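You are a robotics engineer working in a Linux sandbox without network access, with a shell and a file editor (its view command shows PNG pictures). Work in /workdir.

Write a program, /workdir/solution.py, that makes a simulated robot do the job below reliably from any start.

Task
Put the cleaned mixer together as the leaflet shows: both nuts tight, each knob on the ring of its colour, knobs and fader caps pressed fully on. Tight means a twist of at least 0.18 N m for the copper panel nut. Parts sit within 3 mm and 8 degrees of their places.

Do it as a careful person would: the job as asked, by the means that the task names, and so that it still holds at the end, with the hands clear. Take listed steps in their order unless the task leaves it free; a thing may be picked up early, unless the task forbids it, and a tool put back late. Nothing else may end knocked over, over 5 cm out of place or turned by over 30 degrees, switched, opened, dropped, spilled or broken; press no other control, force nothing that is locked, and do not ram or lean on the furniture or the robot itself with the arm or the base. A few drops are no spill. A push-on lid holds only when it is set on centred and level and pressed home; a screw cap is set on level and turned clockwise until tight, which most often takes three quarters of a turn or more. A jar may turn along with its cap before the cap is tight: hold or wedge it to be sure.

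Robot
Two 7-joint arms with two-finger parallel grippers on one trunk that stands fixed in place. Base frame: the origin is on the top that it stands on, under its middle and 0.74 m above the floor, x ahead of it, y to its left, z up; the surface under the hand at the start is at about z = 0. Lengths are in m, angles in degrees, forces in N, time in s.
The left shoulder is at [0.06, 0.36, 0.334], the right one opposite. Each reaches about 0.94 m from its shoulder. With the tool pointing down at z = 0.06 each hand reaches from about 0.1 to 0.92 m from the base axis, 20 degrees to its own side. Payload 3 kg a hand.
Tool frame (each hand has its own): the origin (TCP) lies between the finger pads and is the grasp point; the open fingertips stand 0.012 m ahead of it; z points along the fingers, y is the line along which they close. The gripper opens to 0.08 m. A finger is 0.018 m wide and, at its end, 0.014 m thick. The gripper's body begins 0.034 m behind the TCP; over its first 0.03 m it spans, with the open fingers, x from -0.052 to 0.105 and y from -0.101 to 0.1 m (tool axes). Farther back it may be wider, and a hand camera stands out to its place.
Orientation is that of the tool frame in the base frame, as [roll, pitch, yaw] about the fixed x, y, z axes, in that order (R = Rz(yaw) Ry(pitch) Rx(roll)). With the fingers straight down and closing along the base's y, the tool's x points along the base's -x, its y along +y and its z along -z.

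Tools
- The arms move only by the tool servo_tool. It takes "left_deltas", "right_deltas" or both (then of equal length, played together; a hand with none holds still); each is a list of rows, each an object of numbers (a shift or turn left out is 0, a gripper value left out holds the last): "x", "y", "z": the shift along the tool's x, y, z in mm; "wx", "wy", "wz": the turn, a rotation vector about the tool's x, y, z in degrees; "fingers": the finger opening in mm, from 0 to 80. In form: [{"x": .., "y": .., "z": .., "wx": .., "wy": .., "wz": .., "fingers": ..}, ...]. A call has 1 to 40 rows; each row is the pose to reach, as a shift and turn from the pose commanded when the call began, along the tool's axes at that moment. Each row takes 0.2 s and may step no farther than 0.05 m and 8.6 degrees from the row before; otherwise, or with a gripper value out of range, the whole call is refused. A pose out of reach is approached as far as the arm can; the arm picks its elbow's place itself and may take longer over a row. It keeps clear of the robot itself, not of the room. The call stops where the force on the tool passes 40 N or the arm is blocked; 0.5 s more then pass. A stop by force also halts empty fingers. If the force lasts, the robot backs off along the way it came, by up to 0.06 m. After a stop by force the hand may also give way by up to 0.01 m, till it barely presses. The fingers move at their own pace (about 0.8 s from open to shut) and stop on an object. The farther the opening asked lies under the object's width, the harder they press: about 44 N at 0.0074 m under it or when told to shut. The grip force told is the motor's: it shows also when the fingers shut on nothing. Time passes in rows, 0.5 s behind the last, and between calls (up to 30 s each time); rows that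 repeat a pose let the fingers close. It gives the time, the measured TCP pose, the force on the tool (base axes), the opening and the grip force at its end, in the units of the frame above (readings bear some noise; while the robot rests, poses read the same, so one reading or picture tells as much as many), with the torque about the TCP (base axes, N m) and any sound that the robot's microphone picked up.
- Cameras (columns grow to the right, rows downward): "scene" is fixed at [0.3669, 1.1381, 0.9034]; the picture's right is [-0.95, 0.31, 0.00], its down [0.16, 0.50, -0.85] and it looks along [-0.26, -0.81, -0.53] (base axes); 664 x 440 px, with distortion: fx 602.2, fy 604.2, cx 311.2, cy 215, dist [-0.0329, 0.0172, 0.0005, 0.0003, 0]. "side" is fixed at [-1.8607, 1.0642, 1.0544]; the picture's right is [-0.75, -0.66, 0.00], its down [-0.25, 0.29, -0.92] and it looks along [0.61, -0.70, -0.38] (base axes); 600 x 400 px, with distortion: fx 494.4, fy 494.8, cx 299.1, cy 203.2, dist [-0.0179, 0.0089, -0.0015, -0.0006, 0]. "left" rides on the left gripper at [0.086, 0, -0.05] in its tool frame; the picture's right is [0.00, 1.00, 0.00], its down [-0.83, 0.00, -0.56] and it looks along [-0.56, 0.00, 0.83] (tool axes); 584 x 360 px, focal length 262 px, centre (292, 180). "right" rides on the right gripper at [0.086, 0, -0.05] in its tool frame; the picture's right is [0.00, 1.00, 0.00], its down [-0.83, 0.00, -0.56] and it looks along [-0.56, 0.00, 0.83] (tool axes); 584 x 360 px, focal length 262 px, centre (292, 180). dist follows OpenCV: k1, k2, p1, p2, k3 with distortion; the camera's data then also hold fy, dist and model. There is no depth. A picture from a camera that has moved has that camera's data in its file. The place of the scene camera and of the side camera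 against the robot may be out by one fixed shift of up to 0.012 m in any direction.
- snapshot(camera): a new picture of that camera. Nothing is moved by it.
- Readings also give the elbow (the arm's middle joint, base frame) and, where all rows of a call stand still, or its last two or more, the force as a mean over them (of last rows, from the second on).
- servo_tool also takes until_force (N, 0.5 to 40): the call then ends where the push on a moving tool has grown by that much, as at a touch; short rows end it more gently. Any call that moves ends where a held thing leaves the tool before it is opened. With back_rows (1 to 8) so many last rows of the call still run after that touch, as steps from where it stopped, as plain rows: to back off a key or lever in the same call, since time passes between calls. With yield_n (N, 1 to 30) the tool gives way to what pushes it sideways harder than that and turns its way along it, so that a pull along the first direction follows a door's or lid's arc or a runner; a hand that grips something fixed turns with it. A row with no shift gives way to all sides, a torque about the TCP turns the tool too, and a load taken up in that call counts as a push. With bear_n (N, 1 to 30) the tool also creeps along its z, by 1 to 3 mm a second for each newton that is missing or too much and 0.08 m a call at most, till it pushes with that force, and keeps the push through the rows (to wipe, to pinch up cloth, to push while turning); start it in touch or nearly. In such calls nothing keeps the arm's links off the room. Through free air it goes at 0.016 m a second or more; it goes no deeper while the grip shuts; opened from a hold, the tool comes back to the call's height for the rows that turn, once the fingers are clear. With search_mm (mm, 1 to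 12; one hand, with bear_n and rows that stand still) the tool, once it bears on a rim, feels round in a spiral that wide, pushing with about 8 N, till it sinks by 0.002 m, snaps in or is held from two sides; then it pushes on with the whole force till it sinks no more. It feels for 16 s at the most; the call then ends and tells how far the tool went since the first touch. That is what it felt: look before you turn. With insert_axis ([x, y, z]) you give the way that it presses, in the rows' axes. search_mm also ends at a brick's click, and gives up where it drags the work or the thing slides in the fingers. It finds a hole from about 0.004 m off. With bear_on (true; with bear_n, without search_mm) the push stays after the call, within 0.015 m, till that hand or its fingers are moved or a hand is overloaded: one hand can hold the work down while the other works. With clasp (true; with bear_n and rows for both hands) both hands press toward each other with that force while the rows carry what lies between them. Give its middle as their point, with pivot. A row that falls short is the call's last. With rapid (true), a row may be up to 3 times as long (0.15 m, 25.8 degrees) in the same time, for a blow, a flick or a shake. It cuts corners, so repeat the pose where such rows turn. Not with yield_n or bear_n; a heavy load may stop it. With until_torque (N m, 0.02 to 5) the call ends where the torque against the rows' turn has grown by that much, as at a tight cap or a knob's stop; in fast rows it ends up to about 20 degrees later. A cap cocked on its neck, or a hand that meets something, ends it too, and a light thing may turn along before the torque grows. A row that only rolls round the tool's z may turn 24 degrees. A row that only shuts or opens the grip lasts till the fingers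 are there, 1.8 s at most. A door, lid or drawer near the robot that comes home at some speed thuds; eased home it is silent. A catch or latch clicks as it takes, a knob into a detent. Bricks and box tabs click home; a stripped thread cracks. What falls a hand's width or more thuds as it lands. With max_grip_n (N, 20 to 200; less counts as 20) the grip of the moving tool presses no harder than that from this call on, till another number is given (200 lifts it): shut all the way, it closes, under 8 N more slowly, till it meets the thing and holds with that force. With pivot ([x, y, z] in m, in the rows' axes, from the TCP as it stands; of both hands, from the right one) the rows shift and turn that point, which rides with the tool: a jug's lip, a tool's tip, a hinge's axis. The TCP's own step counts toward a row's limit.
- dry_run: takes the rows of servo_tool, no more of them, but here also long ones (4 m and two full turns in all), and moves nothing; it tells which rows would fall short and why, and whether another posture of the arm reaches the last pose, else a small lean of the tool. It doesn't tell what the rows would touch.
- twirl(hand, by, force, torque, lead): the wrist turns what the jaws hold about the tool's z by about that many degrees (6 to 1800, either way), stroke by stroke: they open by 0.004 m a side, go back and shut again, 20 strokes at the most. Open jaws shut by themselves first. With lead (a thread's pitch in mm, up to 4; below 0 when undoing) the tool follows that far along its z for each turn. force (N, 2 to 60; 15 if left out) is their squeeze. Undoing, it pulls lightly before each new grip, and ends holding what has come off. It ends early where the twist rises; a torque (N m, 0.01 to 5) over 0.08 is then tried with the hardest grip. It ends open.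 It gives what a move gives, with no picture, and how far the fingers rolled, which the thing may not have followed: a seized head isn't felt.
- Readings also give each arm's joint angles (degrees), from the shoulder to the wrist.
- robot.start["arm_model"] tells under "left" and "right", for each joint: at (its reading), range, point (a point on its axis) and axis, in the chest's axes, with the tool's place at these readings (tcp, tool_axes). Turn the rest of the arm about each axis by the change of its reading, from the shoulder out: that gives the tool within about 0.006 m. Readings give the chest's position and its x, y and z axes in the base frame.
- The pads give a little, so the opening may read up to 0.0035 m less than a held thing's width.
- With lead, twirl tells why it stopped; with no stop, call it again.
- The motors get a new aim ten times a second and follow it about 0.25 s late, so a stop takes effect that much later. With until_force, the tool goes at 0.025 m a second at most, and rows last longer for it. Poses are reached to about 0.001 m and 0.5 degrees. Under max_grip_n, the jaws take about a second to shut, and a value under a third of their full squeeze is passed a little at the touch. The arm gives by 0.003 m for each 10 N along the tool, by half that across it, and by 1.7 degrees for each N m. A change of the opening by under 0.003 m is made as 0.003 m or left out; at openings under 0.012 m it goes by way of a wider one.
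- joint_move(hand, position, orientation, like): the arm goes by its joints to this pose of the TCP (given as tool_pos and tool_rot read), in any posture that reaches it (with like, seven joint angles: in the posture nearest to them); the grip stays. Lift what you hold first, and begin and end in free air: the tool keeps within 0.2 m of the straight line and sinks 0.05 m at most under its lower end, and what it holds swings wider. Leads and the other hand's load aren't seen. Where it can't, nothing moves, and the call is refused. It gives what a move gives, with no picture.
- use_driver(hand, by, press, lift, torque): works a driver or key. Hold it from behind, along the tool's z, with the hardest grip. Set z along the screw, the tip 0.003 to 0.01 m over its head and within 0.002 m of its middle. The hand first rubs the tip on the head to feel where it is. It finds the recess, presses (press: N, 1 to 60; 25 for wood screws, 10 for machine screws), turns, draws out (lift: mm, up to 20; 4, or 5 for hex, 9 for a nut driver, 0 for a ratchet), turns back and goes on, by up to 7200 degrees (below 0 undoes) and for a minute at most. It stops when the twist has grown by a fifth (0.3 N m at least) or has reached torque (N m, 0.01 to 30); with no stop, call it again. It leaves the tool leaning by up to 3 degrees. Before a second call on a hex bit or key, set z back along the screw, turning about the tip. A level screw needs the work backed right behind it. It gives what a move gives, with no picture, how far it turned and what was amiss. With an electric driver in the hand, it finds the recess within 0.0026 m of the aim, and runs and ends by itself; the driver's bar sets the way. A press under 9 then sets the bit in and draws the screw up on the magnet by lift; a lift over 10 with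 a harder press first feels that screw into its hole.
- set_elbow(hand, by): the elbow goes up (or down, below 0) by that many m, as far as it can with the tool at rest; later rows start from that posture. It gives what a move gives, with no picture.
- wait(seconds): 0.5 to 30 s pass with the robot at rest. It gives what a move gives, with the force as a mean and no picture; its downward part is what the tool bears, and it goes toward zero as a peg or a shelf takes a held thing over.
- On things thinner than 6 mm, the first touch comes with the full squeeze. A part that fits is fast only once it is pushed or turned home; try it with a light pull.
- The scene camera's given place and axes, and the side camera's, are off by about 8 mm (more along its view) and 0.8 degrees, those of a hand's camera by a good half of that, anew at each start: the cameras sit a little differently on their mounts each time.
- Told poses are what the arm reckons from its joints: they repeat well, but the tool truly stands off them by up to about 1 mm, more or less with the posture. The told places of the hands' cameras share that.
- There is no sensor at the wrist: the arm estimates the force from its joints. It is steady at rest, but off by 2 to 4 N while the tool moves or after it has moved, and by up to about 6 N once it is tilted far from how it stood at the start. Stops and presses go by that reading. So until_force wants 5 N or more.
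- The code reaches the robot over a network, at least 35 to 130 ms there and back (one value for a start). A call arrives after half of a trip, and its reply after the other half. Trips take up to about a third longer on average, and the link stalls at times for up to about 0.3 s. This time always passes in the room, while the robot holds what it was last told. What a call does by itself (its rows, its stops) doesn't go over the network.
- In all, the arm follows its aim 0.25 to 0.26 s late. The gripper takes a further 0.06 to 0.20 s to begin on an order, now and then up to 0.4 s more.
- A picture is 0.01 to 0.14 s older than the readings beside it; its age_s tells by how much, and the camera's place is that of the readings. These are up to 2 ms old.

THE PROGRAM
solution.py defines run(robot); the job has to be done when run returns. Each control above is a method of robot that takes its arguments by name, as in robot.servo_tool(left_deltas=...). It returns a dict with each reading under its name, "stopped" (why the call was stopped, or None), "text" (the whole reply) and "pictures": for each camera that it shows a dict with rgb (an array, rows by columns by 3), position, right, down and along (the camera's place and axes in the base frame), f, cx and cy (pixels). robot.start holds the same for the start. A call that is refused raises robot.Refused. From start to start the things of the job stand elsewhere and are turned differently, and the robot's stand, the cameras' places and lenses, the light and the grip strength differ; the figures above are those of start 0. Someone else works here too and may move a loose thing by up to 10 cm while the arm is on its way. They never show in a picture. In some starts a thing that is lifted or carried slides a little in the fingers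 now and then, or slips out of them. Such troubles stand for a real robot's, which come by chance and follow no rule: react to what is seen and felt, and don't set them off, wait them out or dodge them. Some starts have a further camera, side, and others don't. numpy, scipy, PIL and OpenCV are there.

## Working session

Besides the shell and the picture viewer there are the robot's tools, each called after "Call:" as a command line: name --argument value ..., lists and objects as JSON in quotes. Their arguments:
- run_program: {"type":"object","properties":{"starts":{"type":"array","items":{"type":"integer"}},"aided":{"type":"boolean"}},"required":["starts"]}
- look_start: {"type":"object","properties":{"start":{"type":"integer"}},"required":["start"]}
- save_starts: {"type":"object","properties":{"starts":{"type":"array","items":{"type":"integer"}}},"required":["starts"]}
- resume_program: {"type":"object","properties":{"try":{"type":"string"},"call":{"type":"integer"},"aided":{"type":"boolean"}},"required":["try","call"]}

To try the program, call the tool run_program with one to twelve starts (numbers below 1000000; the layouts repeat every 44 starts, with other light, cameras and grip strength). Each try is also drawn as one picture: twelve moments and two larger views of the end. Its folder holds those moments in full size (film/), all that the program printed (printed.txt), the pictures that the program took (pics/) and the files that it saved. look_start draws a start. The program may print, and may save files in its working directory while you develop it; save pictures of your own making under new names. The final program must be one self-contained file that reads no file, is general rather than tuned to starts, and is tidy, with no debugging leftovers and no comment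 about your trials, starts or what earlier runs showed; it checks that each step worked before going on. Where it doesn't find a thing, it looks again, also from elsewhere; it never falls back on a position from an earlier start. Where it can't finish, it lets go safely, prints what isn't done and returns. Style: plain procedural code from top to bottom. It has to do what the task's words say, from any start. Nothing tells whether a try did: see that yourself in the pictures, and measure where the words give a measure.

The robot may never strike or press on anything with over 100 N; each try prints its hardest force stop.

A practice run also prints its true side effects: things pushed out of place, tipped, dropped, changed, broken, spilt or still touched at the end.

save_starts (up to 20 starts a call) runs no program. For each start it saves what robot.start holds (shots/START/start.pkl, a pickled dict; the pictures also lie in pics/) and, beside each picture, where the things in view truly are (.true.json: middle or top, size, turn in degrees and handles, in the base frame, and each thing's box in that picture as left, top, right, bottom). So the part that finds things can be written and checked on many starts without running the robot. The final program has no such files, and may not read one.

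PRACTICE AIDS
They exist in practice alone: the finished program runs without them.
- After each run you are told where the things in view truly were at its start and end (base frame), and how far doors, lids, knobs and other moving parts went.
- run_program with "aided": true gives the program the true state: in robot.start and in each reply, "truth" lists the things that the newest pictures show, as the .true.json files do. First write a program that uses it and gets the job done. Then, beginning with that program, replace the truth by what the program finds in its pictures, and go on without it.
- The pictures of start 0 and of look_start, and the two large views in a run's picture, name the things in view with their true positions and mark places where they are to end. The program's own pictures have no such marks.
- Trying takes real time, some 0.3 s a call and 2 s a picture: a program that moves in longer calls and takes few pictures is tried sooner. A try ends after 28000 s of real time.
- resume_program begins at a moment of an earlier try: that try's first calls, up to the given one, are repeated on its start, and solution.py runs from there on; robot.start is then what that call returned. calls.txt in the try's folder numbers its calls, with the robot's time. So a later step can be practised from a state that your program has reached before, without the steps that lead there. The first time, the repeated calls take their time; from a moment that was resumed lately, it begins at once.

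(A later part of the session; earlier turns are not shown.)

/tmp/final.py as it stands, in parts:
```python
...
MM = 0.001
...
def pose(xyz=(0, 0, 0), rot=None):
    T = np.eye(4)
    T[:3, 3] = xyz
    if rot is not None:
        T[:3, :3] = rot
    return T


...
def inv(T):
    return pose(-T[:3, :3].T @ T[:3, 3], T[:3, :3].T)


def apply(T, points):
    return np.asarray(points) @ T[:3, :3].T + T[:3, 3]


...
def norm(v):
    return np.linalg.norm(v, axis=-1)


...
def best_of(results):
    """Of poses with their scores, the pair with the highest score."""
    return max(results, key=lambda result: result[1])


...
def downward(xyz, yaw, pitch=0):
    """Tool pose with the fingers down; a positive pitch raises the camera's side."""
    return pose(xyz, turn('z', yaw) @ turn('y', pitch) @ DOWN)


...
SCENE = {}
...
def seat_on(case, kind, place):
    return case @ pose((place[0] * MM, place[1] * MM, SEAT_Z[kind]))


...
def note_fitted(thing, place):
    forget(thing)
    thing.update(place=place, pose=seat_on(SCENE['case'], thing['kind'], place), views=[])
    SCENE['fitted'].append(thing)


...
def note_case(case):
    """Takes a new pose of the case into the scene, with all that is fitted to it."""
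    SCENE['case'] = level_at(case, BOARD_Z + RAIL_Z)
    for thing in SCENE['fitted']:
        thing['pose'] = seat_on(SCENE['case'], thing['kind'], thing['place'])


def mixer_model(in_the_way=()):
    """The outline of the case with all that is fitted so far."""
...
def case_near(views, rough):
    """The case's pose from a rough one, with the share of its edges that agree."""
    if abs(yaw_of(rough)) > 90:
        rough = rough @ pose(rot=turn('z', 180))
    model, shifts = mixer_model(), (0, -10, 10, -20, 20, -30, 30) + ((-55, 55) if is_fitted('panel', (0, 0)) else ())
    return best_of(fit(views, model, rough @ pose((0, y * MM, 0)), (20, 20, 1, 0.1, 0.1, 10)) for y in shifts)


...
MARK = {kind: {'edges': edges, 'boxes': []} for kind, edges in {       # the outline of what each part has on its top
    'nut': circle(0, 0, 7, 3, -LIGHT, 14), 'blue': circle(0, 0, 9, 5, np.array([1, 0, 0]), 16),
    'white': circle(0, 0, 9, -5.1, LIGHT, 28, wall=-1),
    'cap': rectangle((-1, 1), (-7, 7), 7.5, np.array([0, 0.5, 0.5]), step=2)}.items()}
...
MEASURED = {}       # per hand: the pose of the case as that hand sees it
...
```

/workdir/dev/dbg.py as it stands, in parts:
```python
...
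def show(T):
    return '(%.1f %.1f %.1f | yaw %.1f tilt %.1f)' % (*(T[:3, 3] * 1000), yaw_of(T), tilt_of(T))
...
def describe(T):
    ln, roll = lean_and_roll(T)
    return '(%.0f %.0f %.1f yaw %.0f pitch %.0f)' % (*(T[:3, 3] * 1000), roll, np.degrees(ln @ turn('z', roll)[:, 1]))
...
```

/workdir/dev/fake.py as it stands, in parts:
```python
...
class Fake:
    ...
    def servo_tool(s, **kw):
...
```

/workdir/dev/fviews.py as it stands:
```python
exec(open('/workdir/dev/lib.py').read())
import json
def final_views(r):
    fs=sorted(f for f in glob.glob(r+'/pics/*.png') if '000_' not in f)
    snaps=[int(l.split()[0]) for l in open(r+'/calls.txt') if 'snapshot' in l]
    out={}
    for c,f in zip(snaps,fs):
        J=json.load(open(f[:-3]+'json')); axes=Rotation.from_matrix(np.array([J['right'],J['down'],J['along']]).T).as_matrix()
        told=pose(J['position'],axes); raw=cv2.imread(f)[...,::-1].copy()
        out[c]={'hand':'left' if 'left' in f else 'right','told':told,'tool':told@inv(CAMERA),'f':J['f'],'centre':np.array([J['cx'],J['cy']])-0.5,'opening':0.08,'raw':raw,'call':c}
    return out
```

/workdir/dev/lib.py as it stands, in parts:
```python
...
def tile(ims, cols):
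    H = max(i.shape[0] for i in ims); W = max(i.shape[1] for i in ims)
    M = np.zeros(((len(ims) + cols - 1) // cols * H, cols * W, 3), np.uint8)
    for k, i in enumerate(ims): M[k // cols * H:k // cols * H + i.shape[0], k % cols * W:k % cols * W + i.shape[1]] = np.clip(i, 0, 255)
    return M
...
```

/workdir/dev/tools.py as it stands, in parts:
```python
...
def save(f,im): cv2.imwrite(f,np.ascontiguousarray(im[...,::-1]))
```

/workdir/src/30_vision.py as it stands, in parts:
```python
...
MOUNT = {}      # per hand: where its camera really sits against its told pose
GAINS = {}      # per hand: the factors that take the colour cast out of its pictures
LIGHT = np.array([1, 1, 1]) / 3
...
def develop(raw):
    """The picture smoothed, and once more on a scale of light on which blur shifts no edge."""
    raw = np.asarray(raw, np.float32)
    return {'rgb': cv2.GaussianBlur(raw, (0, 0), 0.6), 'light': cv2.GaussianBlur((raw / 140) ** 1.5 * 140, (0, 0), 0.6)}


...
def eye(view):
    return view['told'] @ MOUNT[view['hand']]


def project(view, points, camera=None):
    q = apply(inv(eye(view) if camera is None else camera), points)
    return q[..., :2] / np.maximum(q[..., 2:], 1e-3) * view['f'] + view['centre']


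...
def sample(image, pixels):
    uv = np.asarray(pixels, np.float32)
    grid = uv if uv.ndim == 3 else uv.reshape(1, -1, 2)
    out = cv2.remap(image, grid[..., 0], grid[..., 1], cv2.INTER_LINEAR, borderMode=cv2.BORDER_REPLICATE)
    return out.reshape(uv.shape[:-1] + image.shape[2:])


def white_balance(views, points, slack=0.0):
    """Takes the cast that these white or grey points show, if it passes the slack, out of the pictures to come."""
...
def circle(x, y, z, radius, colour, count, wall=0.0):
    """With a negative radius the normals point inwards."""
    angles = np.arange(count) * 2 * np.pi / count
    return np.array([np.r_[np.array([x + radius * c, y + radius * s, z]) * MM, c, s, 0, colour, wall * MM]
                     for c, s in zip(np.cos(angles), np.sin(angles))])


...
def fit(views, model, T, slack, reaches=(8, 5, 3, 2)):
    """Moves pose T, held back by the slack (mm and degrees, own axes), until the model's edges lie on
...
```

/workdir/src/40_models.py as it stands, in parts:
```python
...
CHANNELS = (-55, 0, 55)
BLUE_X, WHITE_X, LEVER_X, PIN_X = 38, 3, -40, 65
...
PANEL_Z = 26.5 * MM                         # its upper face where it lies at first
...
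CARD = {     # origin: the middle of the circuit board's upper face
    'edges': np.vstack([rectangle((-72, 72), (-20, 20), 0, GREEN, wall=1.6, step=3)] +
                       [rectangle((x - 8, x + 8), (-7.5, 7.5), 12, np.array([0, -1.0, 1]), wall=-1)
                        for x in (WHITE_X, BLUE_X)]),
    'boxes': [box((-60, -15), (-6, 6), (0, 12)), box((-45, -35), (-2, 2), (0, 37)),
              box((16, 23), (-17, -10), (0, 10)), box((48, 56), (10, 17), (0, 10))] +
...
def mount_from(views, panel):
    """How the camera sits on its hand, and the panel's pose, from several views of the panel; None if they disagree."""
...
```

View /workdir/runs/068_start405/film.png

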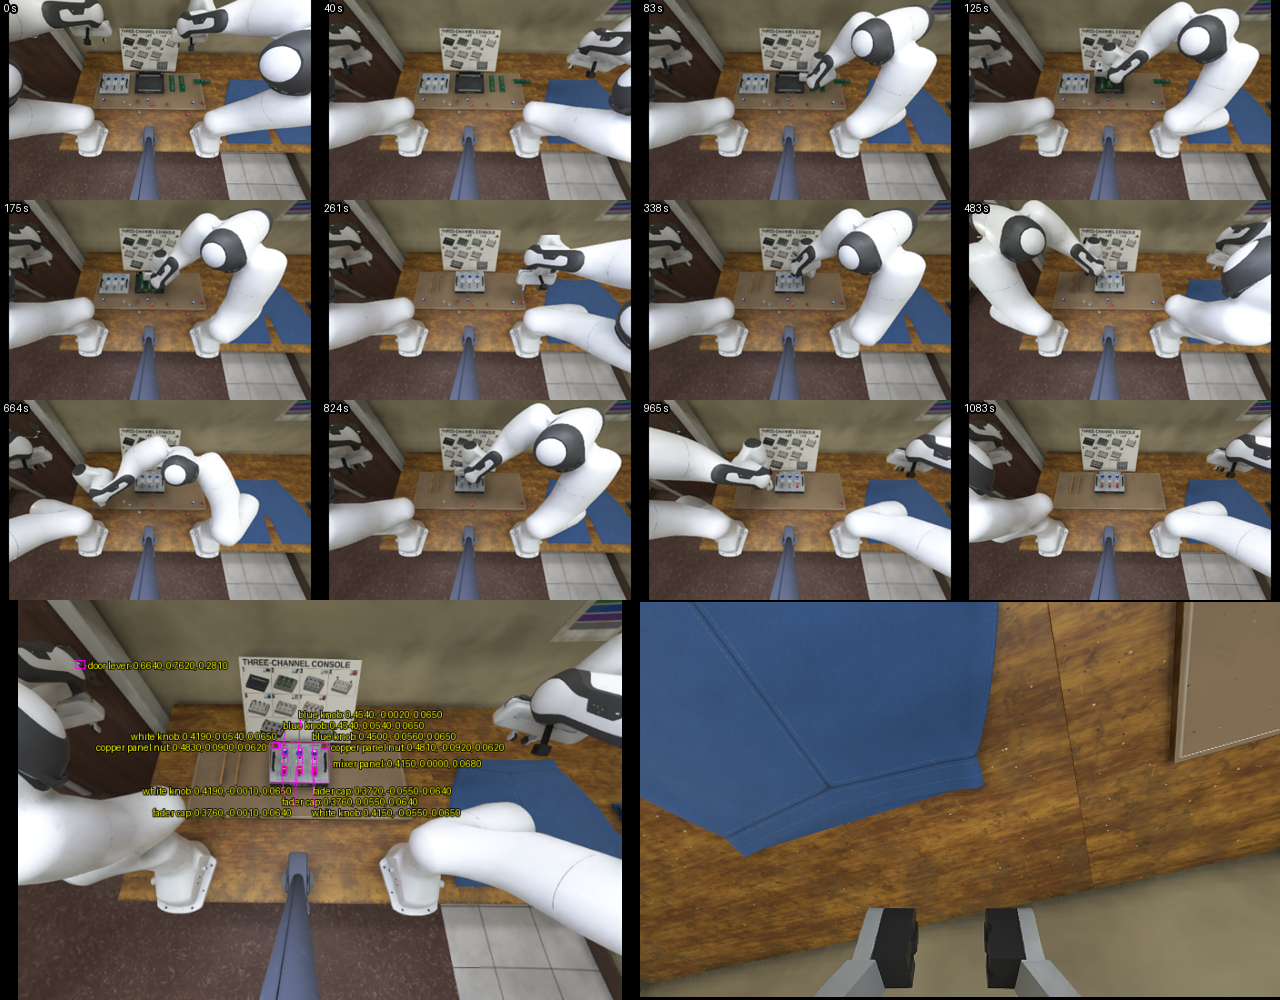

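```bash
cd /workdir && cat > /tmp/d.py <<'E'
exec(open('/workdir/dev/fviews.py').read())
V=final_views('runs/068_start405'); MOUNT.update(left=np.eye(4),right=np.eye(4)); GAINS.update(left=np.ones(3),right=np.ones(3))
SCENE.update(cards=[],loose=[],fitted=[],ghosts=[])
def D(c,w=0.08):
    v=V[c]; return dict(v,opening=w,**develop(v['raw']*GAINS[v['hand']]))
for h,cs,ms in (('left',(10,12,14,17),(19,21)),('right',(26,28,30,33),(35,37))):
    cal=[D(c) for c in cs]
    MOUNT[h],P=mount_from(cal,pose((0.41,0.26,PANEL_Z)))
    white_balance(cal,apply(P,np.vstack([circle(WHITE_X, y, 0, 9, LIGHT, 8)[:, :3] for y in CHANNELS])))
    for c in ms:
        T,s=case_near([D(c)],pose((0.415,0,0.03))); print(h,c,show(T),s); MEASURED[h]=T
for c,ys in ((63,(55,)),(91,(55,0)),(113,(55,0,-55))):
    for y in ys:
        seat=seat_on(MEASURED['right'],'card',(0,y)); T,s=fit([D(c)],CARD,seat,(10,10,5,5,5,5)); print(c,V[c]['hand'],y,show(T),round(s,2),'worst',norm(apply(T,CARD['edges'][:,:3])-apply(seat,CARD['edges'][:,:3])).max()*1000)
for c in (100,103,106):
    v=D(c,0.014); T,s=best_of(fit([v],CARD,v['tool']@inv(downward((WHITE_X*MM,0,15*MM),yaw,0)),(3,3,3,5,5,3)) for yaw in (0,180)); print(c,'tool',describe(v['tool']),show(T),s)
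def up(c,x0,x1,y0,y1,k): return cv2.resize(np.clip(V[c]['raw'][y0:y1,x0:x1]*1.4,0,255).astype(np.uint8),None,fx=k,fy=k,interpolation=cv2.INTER_CUBIC)
save('/tmp/p.png',tile([up(106,130,450,60,360,2),up(113,80,400,50,350,2),up(532,130,450,60,360,2),up(534,130,450,60,360,2)],2))
E
python3 /tmp/d.py
```

```text
calibration left [-5.02  0.82 -4.18] [ 0.27 -0.11 -0.54] [np.float64(0.13), np.float64(0.18), np.float64(0.12), np.float64(0.17)]
white balance left [1.05 0.98 0.97]
left 19 (414.5 0.5 30.1 | yaw 0.0 tilt 0.1) 1.0
left 21 (414.3 0.3 30.2 | yaw 0.0 tilt 0.1) 1.0
calibration right [ 4.39 -3.48  5.08] [-0.15 -0.29  0.14] [np.float64(0.14), np.float64(0.14), np.float64(0.13), np.float64(0.13)]
white balance right [1.02 0.99 0.99]
right 35 (415.3 1.0 29.7 | yaw -0.2 tilt 0.0) 1.0
right 37 (415.2 1.1 29.8 | yaw -0.2 tilt 0.1) 1.0
63 right 55 (415.0 55.9 32.1 | yaw -0.1 tilt 0.1) 0.99 worst 1.0169552915600957
91 right 55 (415.0 56.1 31.8 | yaw -0.2 tilt 0.3) 0.99 worst 0.7034666000447171
91 right 0 (416.0 1.5 32.1 | yaw -0.1 tilt 0.1) 0.99 worst 1.2006001720554218
113 right 55 (415.3 56.2 32.0 | yaw -0.2 tilt 1.4) 1.0 worst 1.0581227952814338
113 right 0 (416.2 1.5 31.9 | yaw -0.2 tilt 0.5) 1.0 worst 1.407520929911749
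113 right -55 (414.8 -54.0 32.0 | yaw -0.1 tilt 0.3) 0.98 worst 0.9582158028041183
100 tool (442 -406 63.4 yaw 94 pitch -9) (441.8 -406.0 48.0 | yaw 94.0 tilt 8.5) 0.9827586206896551
103 tool (419 -54 99.6 yaw 0 pitch -0) (416.9 -53.7 84.2 | yaw -0.1 tilt 0.0) 1.0
106 tool (417 -55 71.8 yaw -0 pitch -0) (414.8 -54.2 56.6 | yaw -0.4 tilt 0.5) 1.0
```

View /tmp/p.png

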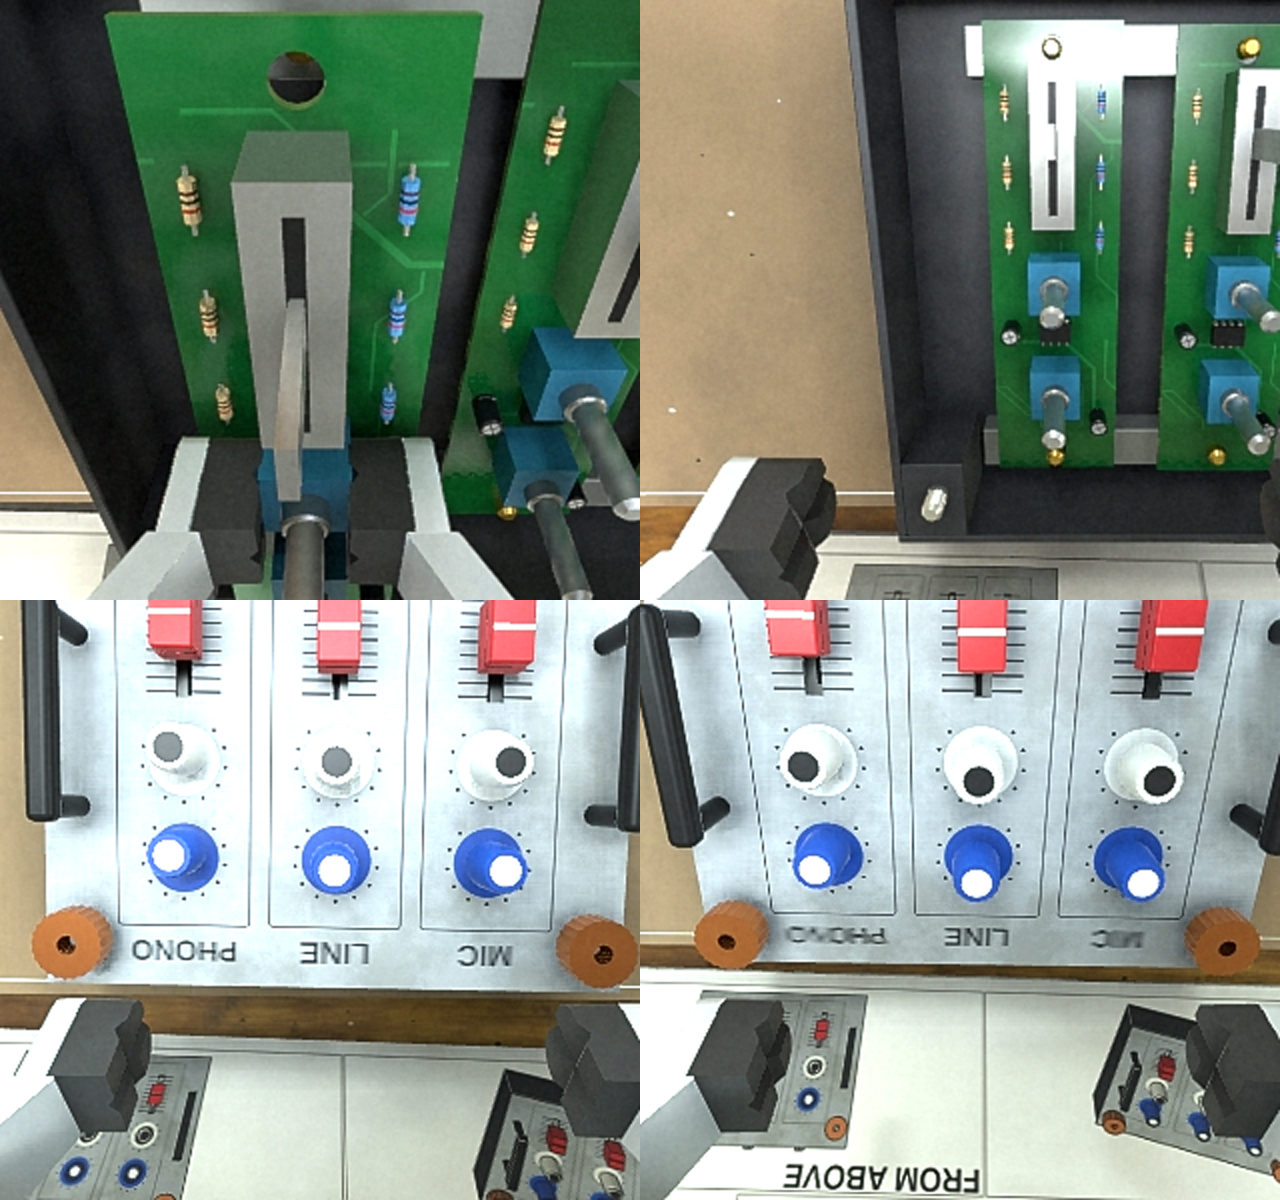

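```bash
cd /workdir && grep -n "SMALL_STEPS =" -A3 src/*.py; grep -n "^MARK" -A8 src/*.py; sed -i '/^for c,ys in/,$d' /tmp/d.py && cp /tmp/d.py /tmp/e.py && cat >> /tmp/e.py <<'E'
note_case(MEASURED['right'])
for y in CHANNELS: note_fitted({'kind':'card'},(0,y))
note_fitted({'kind':'panel'},(0,0))
ims=[]
for c in (138,160,236,315,341,362,379,404,421,438,463,489,523,532,534):
    v=D(c,0.08 if c in (138,532,534) else 0.015)
    case,s=fit([v],mixer_model(),SCENE['case'],(8,8,2,.3,.3,3),(12,8,5,3,2))
    out=[]
    for k,x in (('blue',38),('white',3),('cap',-40)):
        for y in CHANNELS:
            seat=seat_on(case,k,(x,y)); T,sh=fit([v],MARK[k],seat,(3,3,.3,.1,.1,2),(8,4,3,2))
            if sh>0.7: out.append('%s%d %s'%(k[0],y,((inv(seat)@T)[:2,3]*1000).round(1)))
    print(c,v['hand'],'tool over',(apply(inv(case),v['tool'][:3,3])*1000).round(),show(case),round(s,2),*out)
    if c in (138,160,236,315,341,362,379,404):
        g=np.stack(np.meshgrid(np.arange(-80,25,.33),np.arange(-70,65,.33)),-1)[...,::-1]
        im=sample(v['rgb'],project(v,apply(case,np.dstack([g,np.full(g.shape[:2],24)])*MM))).clip(0,255).astype(np.uint8).copy(); cv2.putText(im,str(c),(4,18),0,0.6,(255,0,0),2); ims.append(im)
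save('/tmp/p.png',tile(ims,4))
E
python3 /tmp/e.py | tail -15
```

```text
src/50_parts.py:36:SMALL_STEPS = [('nut', stud) for stud in STUDS] + \
src/50_parts.py-37-              [(kind, (x, y)) for kind, x in (('blue', BLUE_X), ('white', WHITE_X), ('cap', LEVER_X)) for y in CHANNELS]
src/50_parts.py-38-KNOB_SKIN = lathe([(0, 9, 1), (5, 9, 0), (7.8, 9, 0), (8.4, -9, 0), (0, -9, 0)])
src/50_parts.py-39-SKIN = {'nut': lathe([(0, 7, 1), (2.8, 7, 0), (11.8, 7, 0), (11.8, -3, 0), (6, -7, 0), (2.8, -7, 1), (0, -7, 0)], 1.4),
src/50_parts.py:45:MARK = {kind: {'edges': edges, 'boxes': []} for kind, edges in {       # the outline of what each part has on its top
src/50_parts.py-46-    'nut': circle(0, 0, 7, 3, -LIGHT, 14), 'blue': circle(0, 0, 9, 5, np.array([1, 0, 0]), 16),
src/50_parts.py-47-    'white': circle(0, 0, 9, -5.1, LIGHT, 28, wall=-1),
src/50_parts.py-48-    'cap': rectangle((-1, 1), (-7, 7), 7.5, np.array([0, 0.5, 0.5]), step=2)}.items()}
src/50_parts.py-49-NUT_FACES = {       # a nut's hole and rim, upright and upside down
src/50_parts.py-50-    angle: {'edges': np.vstack([MARK['nut']['edges'], circle(0, 0, z, 11.7, (1, -0.5, -0.5), 20)]), 'boxes': []}
src/50_parts.py-51-    for angle, z in ((0, 7), (180, 3))}
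src/50_parts.py-52-CHANCE = np.random.default_rng(0)
src/50_parts.py-53-
138 left tool over [ 12.   1. 151.] (414.6 -0.4 30.9 | yaw -0.0 tilt 0.1) 0.94 w-55 [-4.7  4.5] w0 [-4.4 -0.3] w55 [-4.6 -5. ] c55 [1.5 4.3]
160 right tool over [ 65. -91.  81.] (416.0 0.7 30.7 | yaw -0.3 tilt 0.1) 0.94
236 left tool over [67. 93. 80.] (415.5 -0.8 30.6 | yaw -0.3 tilt 0.2) 0.91
315 left tool over [ 41. -55.  79.] (414.2 -0.3 30.9 | yaw -0.5 tilt 0.1) 0.82
341 right tool over [37. -1. 72.] (415.5 0.5 30.4 | yaw -0.7 tilt 0.3) 0.79 b-55 [-3.5  0.9]
362 left tool over [40. 55. 80.] (414.2 -0.1 30.8 | yaw -0.4 tilt 0.1) 0.8 b-55 [-3.3  1. ] b0 [0.7 0.5]
379 left tool over [  4. -55.  80.] (414.3 -0.2 30.8 | yaw -0.5 tilt 0.1) 0.84 b0 [0.4 0.1] b55 [ 0.5 -0.1]
404 right tool over [ 3. -1. 73.] (415.4 0.3 30.7 | yaw -0.7 tilt 0.1) 0.79 b-55 [-3.8  0.8] b55 [0.5 0.1] w-55 [-3.2  0.4]
421 right tool over [ 4. 55. 84.] (415.2 0.3 30.6 | yaw -0.6 tilt 0.2) 0.77 b-55 [-3.7  0.9] b0 [0.4 0.8] w-55 [-3.3  0.6] w0 [0.9 0.7]
438 right tool over [-41. -56.  79.] (415.6 -0.0 30.5 | yaw -0.7 tilt 0.2) 0.63 b0 [0.1 0.4] b55 [-0.   0.2] w0 [0.7 0.4] w55 [0.3 0.2]
463 right tool over [-40. -56.  80.] (415.5 -0.0 30.4 | yaw -0.7 tilt 0.2) 0.63 b0 [0.1 0.4] b55 [-0.   0.1] w0 [0.6 0.3] w55 [0.3 0.1]
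489 left tool over [-40.   1.  71.] (414.8 0.1 29.9 | yaw 0.2 tilt 0.8) 0.4 b0 [ 1.6 -0.1] w-55 [-3.5 -0.4] w55 [1.  0.3] c-55 [-4.1  3. ]
523 left tool over [-40.  55.  79.] (414.7 -0.2 30.6 | yaw -0.3 tilt 0.3) 0.47 b-55 [-3.8  0.7] w-55 [-3.3  0.5] w0 [ 1.  -0.9] c-55 [-3.2  0.4] c0 [ 1.  -1.1]
532 left tool over [ 66.   1. 122.] (415.2 -0.7 30.7 | yaw -0.3 tilt 0.1) 0.65 b-55 [-2.9  0.3] b0 [ 1.1 -1.1] b55 [ 0.3 -0.7] w-55 [-2.7 -0. ] w0 [ 1. -1.] w55 [ 0.3 -0.2] c-55 [-2.5 -0.4] c0 [ 1.3 -0.6] c55 [0.5 0. ]
534 left tool over [ 35.   0. 129.] (415.0 -0.5 31.1 | yaw -0.4 tilt 0.0) 0.58 b-55 [-3.1  0.4] b0 [ 1. -1.] b55 [ 0.1 -0.6] w-55 [-2.6 -0. ] w0 [ 1.5 -1.1] w55 [ 0.5 -0.3] c-55 [-2.6 -0.3] c0 [ 1.4 -0.7] c55 [ 0.4 -0.1]
```

View /tmp/p.png

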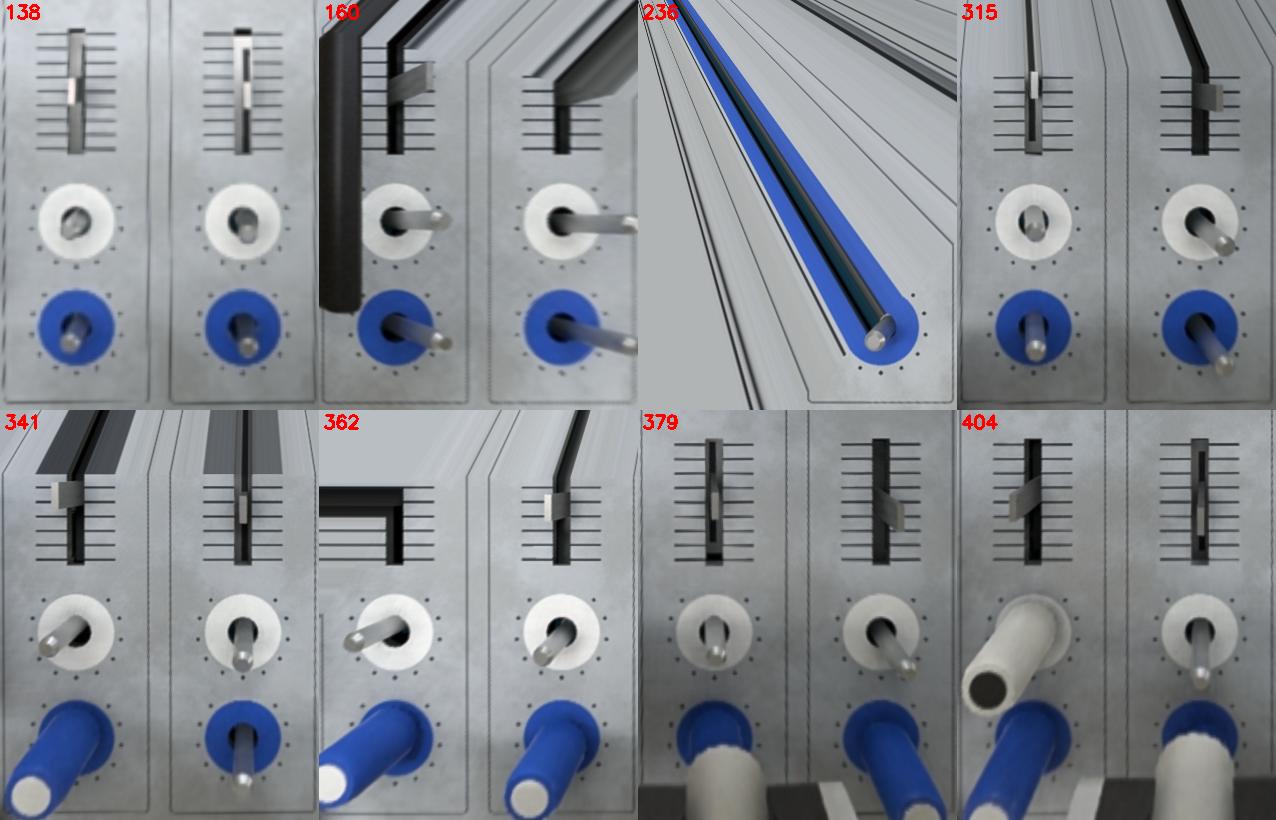

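```bash
cd /workdir && sed -n '314,328p' runs/068_start405/calls.txt | awk '{d=$2-p;p=$2; printf "%s:%.1f ",$1,d}'; cat > solution.py <<'E'
def run(robot):
    print([l for l in robot.start['text'].splitlines() if not l.startswith(('right', 'chest', 'left_joint', 'left_elbow', 'head'))])
E
```

```text
314:624.1 315:0.0 316:1.1 317:1.0 318:2.0 319:2.4 320:1.3 321:1.2 322:4.2 323:1.5 324:1.6 325:1.4 326:1.4 327:4.8 328:3.0 
```

Call:
resume_program --try "068_start405" --call 322

```text
start 405: the program ran to its end; ended at 637 s after 0 calls; force stops 0; side effects: mx blue0 is still touched; picture: runs/069_start405/film.png
truly, at the start (base frame, m): channel card middle [0.42, -0.17, 0.031], turned -90.0 degrees; channel card middle [0.42, -0.245, 0.031], turned 90.0 degrees; channel card middle [0.442, -0.41, 0.03], turned 4.0 degrees; mixer panel middle [0.41, 0.26, 0.04], turned -90.0 degrees; copper panel nut middle [0.245, -0.124, 0.019], turned -12.0 degrees; copper panel nut middle [0.268, 0.085, 0.019], turned -97.0 degrees; blue knob middle [0.278, 0.012, 0.021], turned 88.0 degrees; white knob middle [0.264, 0.179, 0.021], turned 98.0 degrees; fader cap middle [0.244, -0.018, 0.02], turned -65.0 degrees; blue knob middle [0.261, -0.308, 0.021], turned 38.0 degrees; white knob middle [0.244, 0.138, 0.021], turned -166.0 degrees; fader cap middle [0.179, -0.265, 0.008], turned -111.0 degrees; blue knob middle [0.275, 0.326, 0.021], turned 146.0 degrees; white knob middle [0.192, 0.068, 0.009], turned -177.0 degrees; fader cap middle [0.26, -0.379, 0.02], turned -60.0 degrees; mixer leaflet middle [0.64, 0.002, 0.133], turned -91.0 degrees
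truly, at the end (base frame, m): channel card middle [0.416, 0.055, 0.049], turned -91.0 degrees; channel card middle [0.416, 0.0, 0.049], turned -90.0 degrees; channel card middle [0.411, -0.055, 0.049], turned -90.0 degrees; mixer panel middle [0.415, 0.0, 0.067], turned -90.0 degrees; copper panel nut middle [0.482, 0.09, 0.061], turned 107.0 degrees; copper panel nut middle [0.481, -0.092, 0.061], turned -140.0 degrees; blue knob middle [0.45, -0.056, 0.066], turned 71.0 degrees; white knob middle [0.264, 0.179, 0.021], turned 98.0 degrees; fader cap middle [0.244, -0.018, 0.02], turned -65.0 degrees; blue knob middle [0.261, -0.308, 0.021], turned 38.0 degrees; white knob middle [0.244, 0.138, 0.021], turned -166.0 degrees; fader cap middle [0.179, -0.265, 0.008], turned -111.0 degrees; blue knob middle [0.275, 0.326, 0.021], turned 146.0 degrees; white knob middle [0.192, 0.068, 0.009], turned -177.0 degrees; fader cap middle [0.26, -0.379, 0.02], turned -60.0 degrees; mixer case middle [0.416, 0.0, 0.037], turned -90.0 degrees
truly, parts that move: door lever turns from 0 (shut) to 40 (open) degrees: -0 at the start, -0 to -0 on the way, -0 at the end
['clock: 637.3', 'left_tool_pos: [0.4502, -0.0554, 0.0737]', 'left_tool_rot: [-179.9, 0.4, 179.5]', 'left_ft_force: [-0.9, 1.8, 1.7]', 'left_moment: [-0.25, 0.15, 0.15]', 'left_gripper_width: 0.015', 'left_gripper_force: 31.1', "left joints allow a turn about the tool's z of: [300.0, -110.0]", "stopped in row 18 (left hand): the force on the tool changed by as much as was asked; the commanded pose now lies on the row's line, as far along as the tool got"]
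```

Call:
resume_program --try "068_start405" --call 324

```text
start 405: the program ran to its end; ended at 640 s after 0 calls; force stops 0; side effects: mx blue0 is still touched; picture: runs/070_start405/film.png
truly, at the start (base frame, m): channel card middle [0.42, -0.17, 0.031], turned -90.0 degrees; channel card middle [0.42, -0.245, 0.031], turned 90.0 degrees; channel card middle [0.442, -0.41, 0.03], turned 4.0 degrees; mixer panel middle [0.41, 0.26, 0.04], turned -90.0 degrees; copper panel nut middle [0.245, -0.124, 0.019], turned -12.0 degrees; copper panel nut middle [0.268, 0.085, 0.019], turned -97.0 degrees; blue knob middle [0.278, 0.012, 0.021], turned 88.0 degrees; white knob middle [0.264, 0.179, 0.021], turned 98.0 degrees; fader cap middle [0.244, -0.018, 0.02], turned -65.0 degrees; blue knob middle [0.261, -0.308, 0.021], turned 38.0 degrees; white knob middle [0.244, 0.138, 0.021], turned -166.0 degrees; fader cap middle [0.179, -0.265, 0.008], turned -111.0 degrees; blue knob middle [0.275, 0.326, 0.021], turned 146.0 degrees; white knob middle [0.192, 0.068, 0.009], turned -177.0 degrees; fader cap middle [0.26, -0.379, 0.02], turned -60.0 degrees; mixer leaflet middle [0.64, 0.002, 0.133], turned -91.0 degrees
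truly, at the end (base frame, m): channel card middle [0.416, 0.055, 0.049], turned -91.0 degrees; channel card middle [0.416, 0.0, 0.049], turned -90.0 degrees; channel card middle [0.411, -0.055, 0.049], turned -90.0 degrees; mixer panel middle [0.415, 0.0, 0.067], turned -90.0 degrees; copper panel nut middle [0.482, 0.09, 0.061], turned 107.0 degrees; copper panel nut middle [0.481, -0.092, 0.061], turned -140.0 degrees; blue knob middle [0.45, -0.055, 0.065], turned 67.0 degrees; white knob middle [0.264, 0.179, 0.021], turned 98.0 degrees; fader cap middle [0.244, -0.018, 0.02], turned -65.0 degrees; blue knob middle [0.261, -0.308, 0.021], turned 38.0 degrees; white knob middle [0.244, 0.138, 0.021], turned -166.0 degrees; fader cap middle [0.179, -0.265, 0.008], turned -111.0 degrees; blue knob middle [0.275, 0.326, 0.021], turned 146.0 degrees; white knob middle [0.192, 0.068, 0.009], turned -177.0 degrees; fader cap middle [0.26, -0.379, 0.02], turned -60.0 degrees; mixer case middle [0.416, -0.001, 0.037], turned -90.0 degrees
['clock: 640.4', 'left_tool_pos: [0.4514, -0.0554, 0.0681]', 'left_tool_rot: [-179.8, 0.6, 179.4]', 'left_ft_force: [-7.9, 11.1, 26.0]', 'left_mean force: [-7.5, 9.62, 24.49]', 'left_moment: [-0.01, 0.21, 0.24]', 'left_gripper_width: 0.0153', 'left_gripper_force: 30.5', "left joints allow a turn about the tool's z of: [300.0, -110.0]", 'heard: snap']
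```

```bash
cd /workdir && cat > solution.py <<'E'
def run(robot):
    def tell(r, tag):
        s = robot.snapshot(camera='scene')
        T = [(t['name'].split()[-1], [round(c * 1000, 1) for c in t['centre']]) for t in s['truth']
             if 'case' in t['name'] or t['name'] == 'mixer panel' or ('card' in t['name'] or 'blue' in t['name']) and -0.08 < t['centre'][1] < -0.03]
        print(tag, r['left_tool_pos'], r['left_ft_force'], r['stopped'] and 'STOP', T)
    tell(robot.start, 'start')
    robot.servo_tool(left_deltas=[{'fingers': 24}] * 2)
    tell(robot.servo_tool(left_deltas=[{'z': -5}] * 2), 'open')
    tell(robot.servo_tool(left_deltas=[{'fingers': 0}] * 2), 'shut')
    for dx in (-1.5, -1.5, -1.5, -1.5, 1.5, 1.5, 1.5, 1.5):
        tell(robot.servo_tool(left_deltas=[{'x': dx / 2}, {'x': dx}, {'x': dx}]), dx)
E
```

```text
(no output)
```

Call:
resume_program --try "068_start405" --call 324 --aided true

```text
start 405: the program ran to its end; ended at 654 s after 22 calls; force stops 0; side effects: mx panel is still touched; mx blue0 is still touched; picture: runs/071_start405/film.png
truly, at the start (base frame, m): channel card middle [0.42, -0.17, 0.031], turned -90.0 degrees; channel card middle [0.42, -0.245, 0.031], turned 90.0 degrees; channel card middle [0.442, -0.41, 0.03], turned 4.0 degrees; mixer panel middle [0.41, 0.26, 0.04], turned -90.0 degrees; copper panel nut middle [0.245, -0.124, 0.019], turned -12.0 degrees; copper panel nut middle [0.268, 0.085, 0.019], turned -97.0 degrees; blue knob middle [0.278, 0.012, 0.021], turned 88.0 degrees; white knob middle [0.264, 0.179, 0.021], turned 98.0 degrees; fader cap middle [0.244, -0.018, 0.02], turned -65.0 degrees; blue knob middle [0.261, -0.308, 0.021], turned 38.0 degrees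; white knob middle [0.244, 0.138, 0.021], turned -166.0 degrees; fader cap middle [0.179, -0.265, 0.008], turned -111.0 degrees; blue knob middle [0.275, 0.326, 0.021], turned 146.0 degrees; white knob middle [0.192, 0.068, 0.009], turned -177.0 degrees; fader cap middle [0.26, -0.379, 0.02], turned -60.0 degrees; mixer leaflet middle [0.64, 0.002, 0.133], turned -91.0 degrees
truly, at the end (base frame, m): channel card middle [0.416, 0.054, 0.049], turned -91.0 degrees; channel card middle [0.416, 0.0, 0.049], turned -90.0 degrees; channel card middle [0.412, -0.056, 0.049], turned -90.0 degrees; mixer panel middle [0.415, -0.001, 0.067], turned -90.0 degrees; copper panel nut middle [0.483, 0.09, 0.061], turned 107.0 degrees; copper panel nut middle [0.481, -0.092, 0.061], turned -139.0 degrees; blue knob middle [0.45, -0.056, 0.065], turned 67.0 degrees; white knob middle [0.264, 0.179, 0.021], turned 98.0 degrees; fader cap middle [0.244, -0.018, 0.019], turned -65.0 degrees; blue knob middle [0.261, -0.308, 0.021], turned 38.0 degrees; white knob middle [0.244, 0.138, 0.021], turned -166.0 degrees; fader cap middle [0.179, -0.265, 0.008], turned -111.0 degrees; blue knob middle [0.275, 0.326, 0.021], turned 146.0 degrees; white knob middle [0.192, 0.068, 0.009], turned -177.0 degrees; fader cap middle [0.26, -0.379, 0.019], turned -60.0 degrees; mixer case middle [0.416, -0.001, 0.037], turned -90.0 degrees
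start [0.4514, -0.0554, 0.0681] [-7.9, 11.1, 26.0] None [('card', [411.0, -55.0, 49.0]), ('panel', [415.0, 0.0, 67.0]), ('knob', [450.0, -55.0, 65.0]), ('case', [416.0, -1.0, 37.0])]
open [0.4516, -0.0555, 0.0668] [-0.5, 2.6, 8.3] None [('card', [411.0, -55.0, 49.0]), ('panel', [415.0, 0.0, 67.0]), ('knob', [449.0, -55.0, 65.0]), ('case', [416.0, -1.0, 37.0])]
shut [0.4517, -0.0553, 0.0669] [-1.0, 5.1, 9.0] None [('card', [411.0, -55.0, 49.0]), ('panel', [415.0, 0.0, 67.0]), ('knob', [449.0, -55.0, 65.0]), ('case', [416.0, -1.0, 37.0])]
-1.5 [0.4518, -0.0554, 0.0669] [-3.7, 5.3, 9.7] None [('card', [411.0, -55.0, 49.0]), ('panel', [415.0, 0.0, 67.0]), ('knob', [449.0, -55.0, 65.0]), ('case', [416.0, -1.0, 37.0])]
-1.5 [0.4519, -0.0555, 0.0668] [-8.6, 6.5, 11.1] None [('card', [411.0, -55.0, 49.0]), ('panel', [415.0, 0.0, 67.0]), ('knob', [450.0, -56.0, 65.0]), ('case', [416.0, -1.0, 37.0])]
-1.5 [0.452, -0.0555, 0.0668] [-11.0, 7.4, 12.0] None [('card', [412.0, -55.0, 49.0]), ('panel', [415.0, 0.0, 67.0]), ('knob', [450.0, -56.0, 65.0]), ('case', [416.0, -1.0, 37.0])]
-1.5 [0.4521, -0.0556, 0.0668] [-16.3, 8.8, 13.5] None [('card', [412.0, -55.0, 49.0]), ('panel', [415.0, 0.0, 67.0]), ('knob', [450.0, -56.0, 65.0]), ('case', [416.0, -1.0, 37.0])]
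1.5 [0.4524, -0.0557, 0.0666] [-11.3, 7.5, 12.0] None [('card', [412.0, -55.0, 49.0]), ('panel', [415.0, 0.0, 67.0]), ('knob', [450.0, -56.0, 65.0]), ('case', [416.0, -1.0, 37.0])]
1.5 [0.4524, -0.0557, 0.0666] [-8.7, 6.9, 11.5] None [('card', [412.0, -55.0, 49.0]), ('panel', [415.0, -1.0, 67.0]), ('knob', [450.0, -56.0, 65.0]), ('case', [416.0, -1.0, 37.0])]
1.5 [0.4524, -0.0557, 0.0666] [-3.8, 5.6, 9.8] None [('card', [412.0, -56.0, 49.0]), ('panel', [415.0, -1.0, 67.0]), ('knob', [450.0, -56.0, 65.0]), ('case', [416.0, -1.0, 37.0])]
1.5 [0.4524, -0.0557, 0.0666] [-0.6, 2.3, 8.5] None [('card', [412.0, -56.0, 49.0]), ('panel', [415.0, -1.0, 67.0]), ('knob', [450.0, -56.0, 65.0]), ('case', [416.0, -1.0, 37.0])]
```

```bash
cd /workdir && sed -i "s/\[{'z': -5}\] \* 2/[{'z': -14}] * 3/" solution.py
```

```text
(no output)
```

Call:
resume_program --try "068_start405" --call 324 --aided true

```text
start 405: the program ran to its end; ended at 654 s after 22 calls; force stops 0; side effects: mx blue0 is still touched; picture: runs/072_start405/film.png
truly, at the start (base frame, m): channel card middle [0.42, -0.17, 0.031], turned -90.0 degrees; channel card middle [0.42, -0.245, 0.031], turned 90.0 degrees; channel card middle [0.442, -0.41, 0.03], turned 4.0 degrees; mixer panel middle [0.41, 0.26, 0.04], turned -90.0 degrees; copper panel nut middle [0.245, -0.124, 0.019], turned -12.0 degrees; copper panel nut middle [0.268, 0.085, 0.019], turned -97.0 degrees; blue knob middle [0.278, 0.012, 0.021], turned 88.0 degrees; white knob middle [0.264, 0.179, 0.021], turned 98.0 degrees; fader cap middle [0.244, -0.018, 0.02], turned -65.0 degrees; blue knob middle [0.261, -0.308, 0.021], turned 38.0 degrees; white knob middle [0.244, 0.138, 0.021], turned -166.0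 degrees; fader cap middle [0.179, -0.265, 0.008], turned -111.0 degrees; blue knob middle [0.275, 0.326, 0.021], turned 146.0 degrees; white knob middle [0.192, 0.068, 0.009], turned -177.0 degrees; fader cap middle [0.26, -0.379, 0.02], turned -60.0 degrees; mixer leaflet middle [0.64, 0.002, 0.133], turned -91.0 degrees
truly, at the end (base frame, m): channel card middle [0.416, 0.054, 0.049], turned -90.0 degrees; channel card middle [0.416, 0.0, 0.049], turned -90.0 degrees; channel card middle [0.412, -0.055, 0.049], turned -90.0 degrees; mixer panel middle [0.415, 0.0, 0.068], turned -90.0 degrees; copper panel nut middle [0.482, 0.09, 0.062], turned 107.0 degrees; copper panel nut middle [0.481, -0.092, 0.062], turned -139.0 degrees; blue knob middle [0.45, -0.056, 0.065], turned 67.0 degrees; white knob middle [0.264, 0.179, 0.021], turned 98.0 degrees; fader cap middle [0.244, -0.018, 0.02], turned -65.0 degrees; blue knob middle [0.261, -0.308, 0.021], turned 38.0 degrees; white knob middle [0.244, 0.138, 0.021], turned -166.0 degrees; fader cap middle [0.179, -0.265, 0.008], turned -111.0 degrees; blue knob middle [0.275, 0.326, 0.021], turned 146.0 degrees; white knob middle [0.192, 0.068, 0.009], turned -177.0 degrees; fader cap middle [0.26, -0.379, 0.02], turned -60.0 degrees; mixer case middle [0.416, -0.001, 0.037], turned -90.0 degrees
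start [0.4514, -0.0554, 0.0681] [-7.9, 11.1, 26.0] None [('card', [411.0, -55.0, 49.0]), ('panel', [415.0, 0.0, 67.0]), ('knob', [450.0, -55.0, 65.0]), ('case', [416.0, -1.0, 37.0])]
open [0.4503, -0.0554, 0.0713] [-0.3, 1.9, -0.2] None [('card', [411.0, -55.0, 49.0]), ('panel', [415.0, 0.0, 68.0]), ('knob', [449.0, -55.0, 65.0]), ('case', [416.0, -1.0, 37.0])]
shut [0.4504, -0.0554, 0.0713] [-0.3, 1.9, 0.1] None [('card', [411.0, -55.0, 49.0]), ('panel', [415.0, 0.0, 68.0]), ('knob', [449.0, -55.0, 65.0]), ('case', [416.0, -1.0, 37.0])]
-1.5 [0.4504, -0.0554, 0.0713] [-5.7, 3.1, 1.3] None [('card', [411.0, -55.0, 49.0]), ('panel', [415.0, 0.0, 68.0]), ('knob', [449.0, -55.0, 65.0]), ('case', [416.0, -1.0, 37.0])]
-1.5 [0.4504, -0.0554, 0.0713] [-7.7, 4.0, 2.2] None [('card', [411.0, -55.0, 49.0]), ('panel', [415.0, 0.0, 68.0]), ('knob', [449.0, -55.0, 65.0]), ('case', [416.0, -1.0, 37.0])]
-1.5 [0.4505, -0.0555, 0.0713] [-12.9, 5.2, 3.6] None [('card', [412.0, -55.0, 49.0]), ('panel', [415.0, 0.0, 68.0]), ('knob', [450.0, -56.0, 65.0]), ('case', [416.0, -1.0, 37.0])]
-1.5 [0.4507, -0.0555, 0.0713] [-15.5, 5.8, 4.2] None [('card', [412.0, -55.0, 49.0]), ('panel', [415.0, 0.0, 68.0]), ('knob', [450.0, -56.0, 65.0]), ('case', [416.0, -1.0, 37.0])]
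1.5 [0.4507, -0.0555, 0.0713] [-13.1, 5.2, 3.5] None [('card', [412.0, -55.0, 49.0]), ('panel', [415.0, 0.0, 68.0]), ('knob', [450.0, -56.0, 65.0]), ('case', [416.0, -1.0, 37.0])]
1.5 [0.4507, -0.0555, 0.0713] [-7.7, 4.0, 2.2] None [('card', [412.0, -55.0, 49.0]), ('panel', [415.0, 0.0, 68.0]), ('knob', [450.0, -56.0, 65.0]), ('case', [416.0, -1.0, 37.0])]
1.5 [0.4507, -0.0555, 0.0713] [-5.2, 3.4, 1.3] None [('card', [412.0, -55.0, 49.0]), ('panel', [415.0, 0.0, 68.0]), ('knob', [450.0, -56.0, 65.0]), ('case', [416.0, -1.0, 37.0])]
1.5 [0.4507, -0.0555, 0.0713] [-0.3, 1.9, 0.0] None [('card', [412.0, -55.0, 49.0]), ('panel', [415.0, 0.0, 68.0]), ('knob', [450.0, -56.0, 65.0]), ('case', [416.0, -1.0, 37.0])]
```

```bash
cd /workdir && sed -n '160,192p;218,224p' runs/068_start405/calls.txt | awk '{d=$2-p;p=$2; printf "%s:%.1f ",$1,d}'; cat > solution.py <<'E'
def run(robot):
    print([l for l in robot.start['text'].splitlines() if not l.startswith(('left', 'chest', 'right_joint', 'right joint', 'right_elbow', 'head'))])
E
```

```text
160:279.9 161:1.1 162:0.9 163:2.2 164:3.0 165:1.5 166:1.0 167:2.2 168:1.5 169:1.3 170:0.9 171:1.2 172:12.5 173:1.0 174:0.9 175:11.8 176:1.0 177:1.0 178:13.2 179:1.0 180:12.7 181:1.0 182:12.8 183:1.0 184:1.0 185:11.8 186:0.9 187:1.0 188:6.2 189:1.6 190:0.9 191:0.8 192:0.8 218:21.5 219:0.9 220:1.2 221:1.0 222:1.4 223:4.6 224:4.4 
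```

Call:
resume_program --try "068_start405" --call 186

```text
start 405: the program ran to its end; ended at 380 s after 0 calls; force stops 0; side effects: none; picture: runs/073_start405/film.png
truly, at the start (base frame, m): channel card middle [0.42, -0.17, 0.031], turned -90.0 degrees; channel card middle [0.42, -0.245, 0.031], turned 90.0 degrees; channel card middle [0.442, -0.41, 0.03], turned 4.0 degrees; mixer panel middle [0.41, 0.26, 0.04], turned -90.0 degrees; copper panel nut middle [0.245, -0.124, 0.019], turned -12.0 degrees; copper panel nut middle [0.268, 0.085, 0.019], turned -97.0 degrees; blue knob middle [0.278, 0.012, 0.021], turned 88.0 degrees; white knob middle [0.264, 0.179, 0.021], turned 98.0 degrees; fader cap middle [0.244, -0.018, 0.02], turned -65.0 degrees; blue knob middle [0.261, -0.308, 0.021], turned 38.0 degrees; white knob middle [0.244, 0.138, 0.021], turned -166.0 degrees; fader cap middle [0.179, -0.265, 0.008], turned -111.0 degrees; blue knob middle [0.275, 0.326, 0.021], turned 146.0 degrees; white knob middle [0.192, 0.068, 0.009], turned -177.0 degrees; fader cap middle [0.26, -0.379, 0.02], turned -60.0 degrees; mixer leaflet middle [0.64, 0.002, 0.133], turned -91.0 degrees
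truly, at the end (base frame, m): channel card middle [0.414, 0.055, 0.049], turned -90.0 degrees; channel card middle [0.415, 0.001, 0.049], turned -90.0 degrees; channel card middle [0.414, -0.055, 0.049], turned -90.0 degrees; mixer panel middle [0.415, -0.001, 0.068], turned -90.0 degrees; copper panel nut middle [0.245, -0.124, 0.019], turned -12.0 degrees; copper panel nut middle [0.48, -0.091, 0.062], turned -138.0 degrees; blue knob middle [0.278, 0.012, 0.021], turned 88.0 degrees; white knob middle [0.264, 0.179, 0.021], turned 98.0 degrees; fader cap middle [0.244, -0.018, 0.02], turned -65.0 degrees; blue knob middle [0.261, -0.308, 0.021], turned 38.0 degrees; white knob middle [0.244, 0.138, 0.021], turned -166.0 degrees; fader cap middle [0.179, -0.265, 0.008], turned -111.0 degrees; blue knob middle [0.275, 0.326, 0.021], turned 146.0 degrees; white knob middle [0.192, 0.068, 0.009], turned -177.0 degrees; fader cap middle [0.26, -0.379, 0.02], turned -60.0 degrees; mixer case middle [0.415, 0.0, 0.037], turned -90.0 degrees
truly, parts that move: door lever turns from 0 (shut) to 40 (open) degrees: -0 at the start, -0 to -0 on the way, -0 at the end
['clock: 380.3', 'right_tool_pos: [0.4812, -0.0909, 0.0696]', 'right_tool_rot: [-179.8, 0.4, 134.4]', 'right_ft_force: [0.2, 0.6, -0.1]', 'right_moment: [-0.2, 0.07, -0.03]', 'right_gripper_width: 0.0309', 'right_gripper_force: 0.1']
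```

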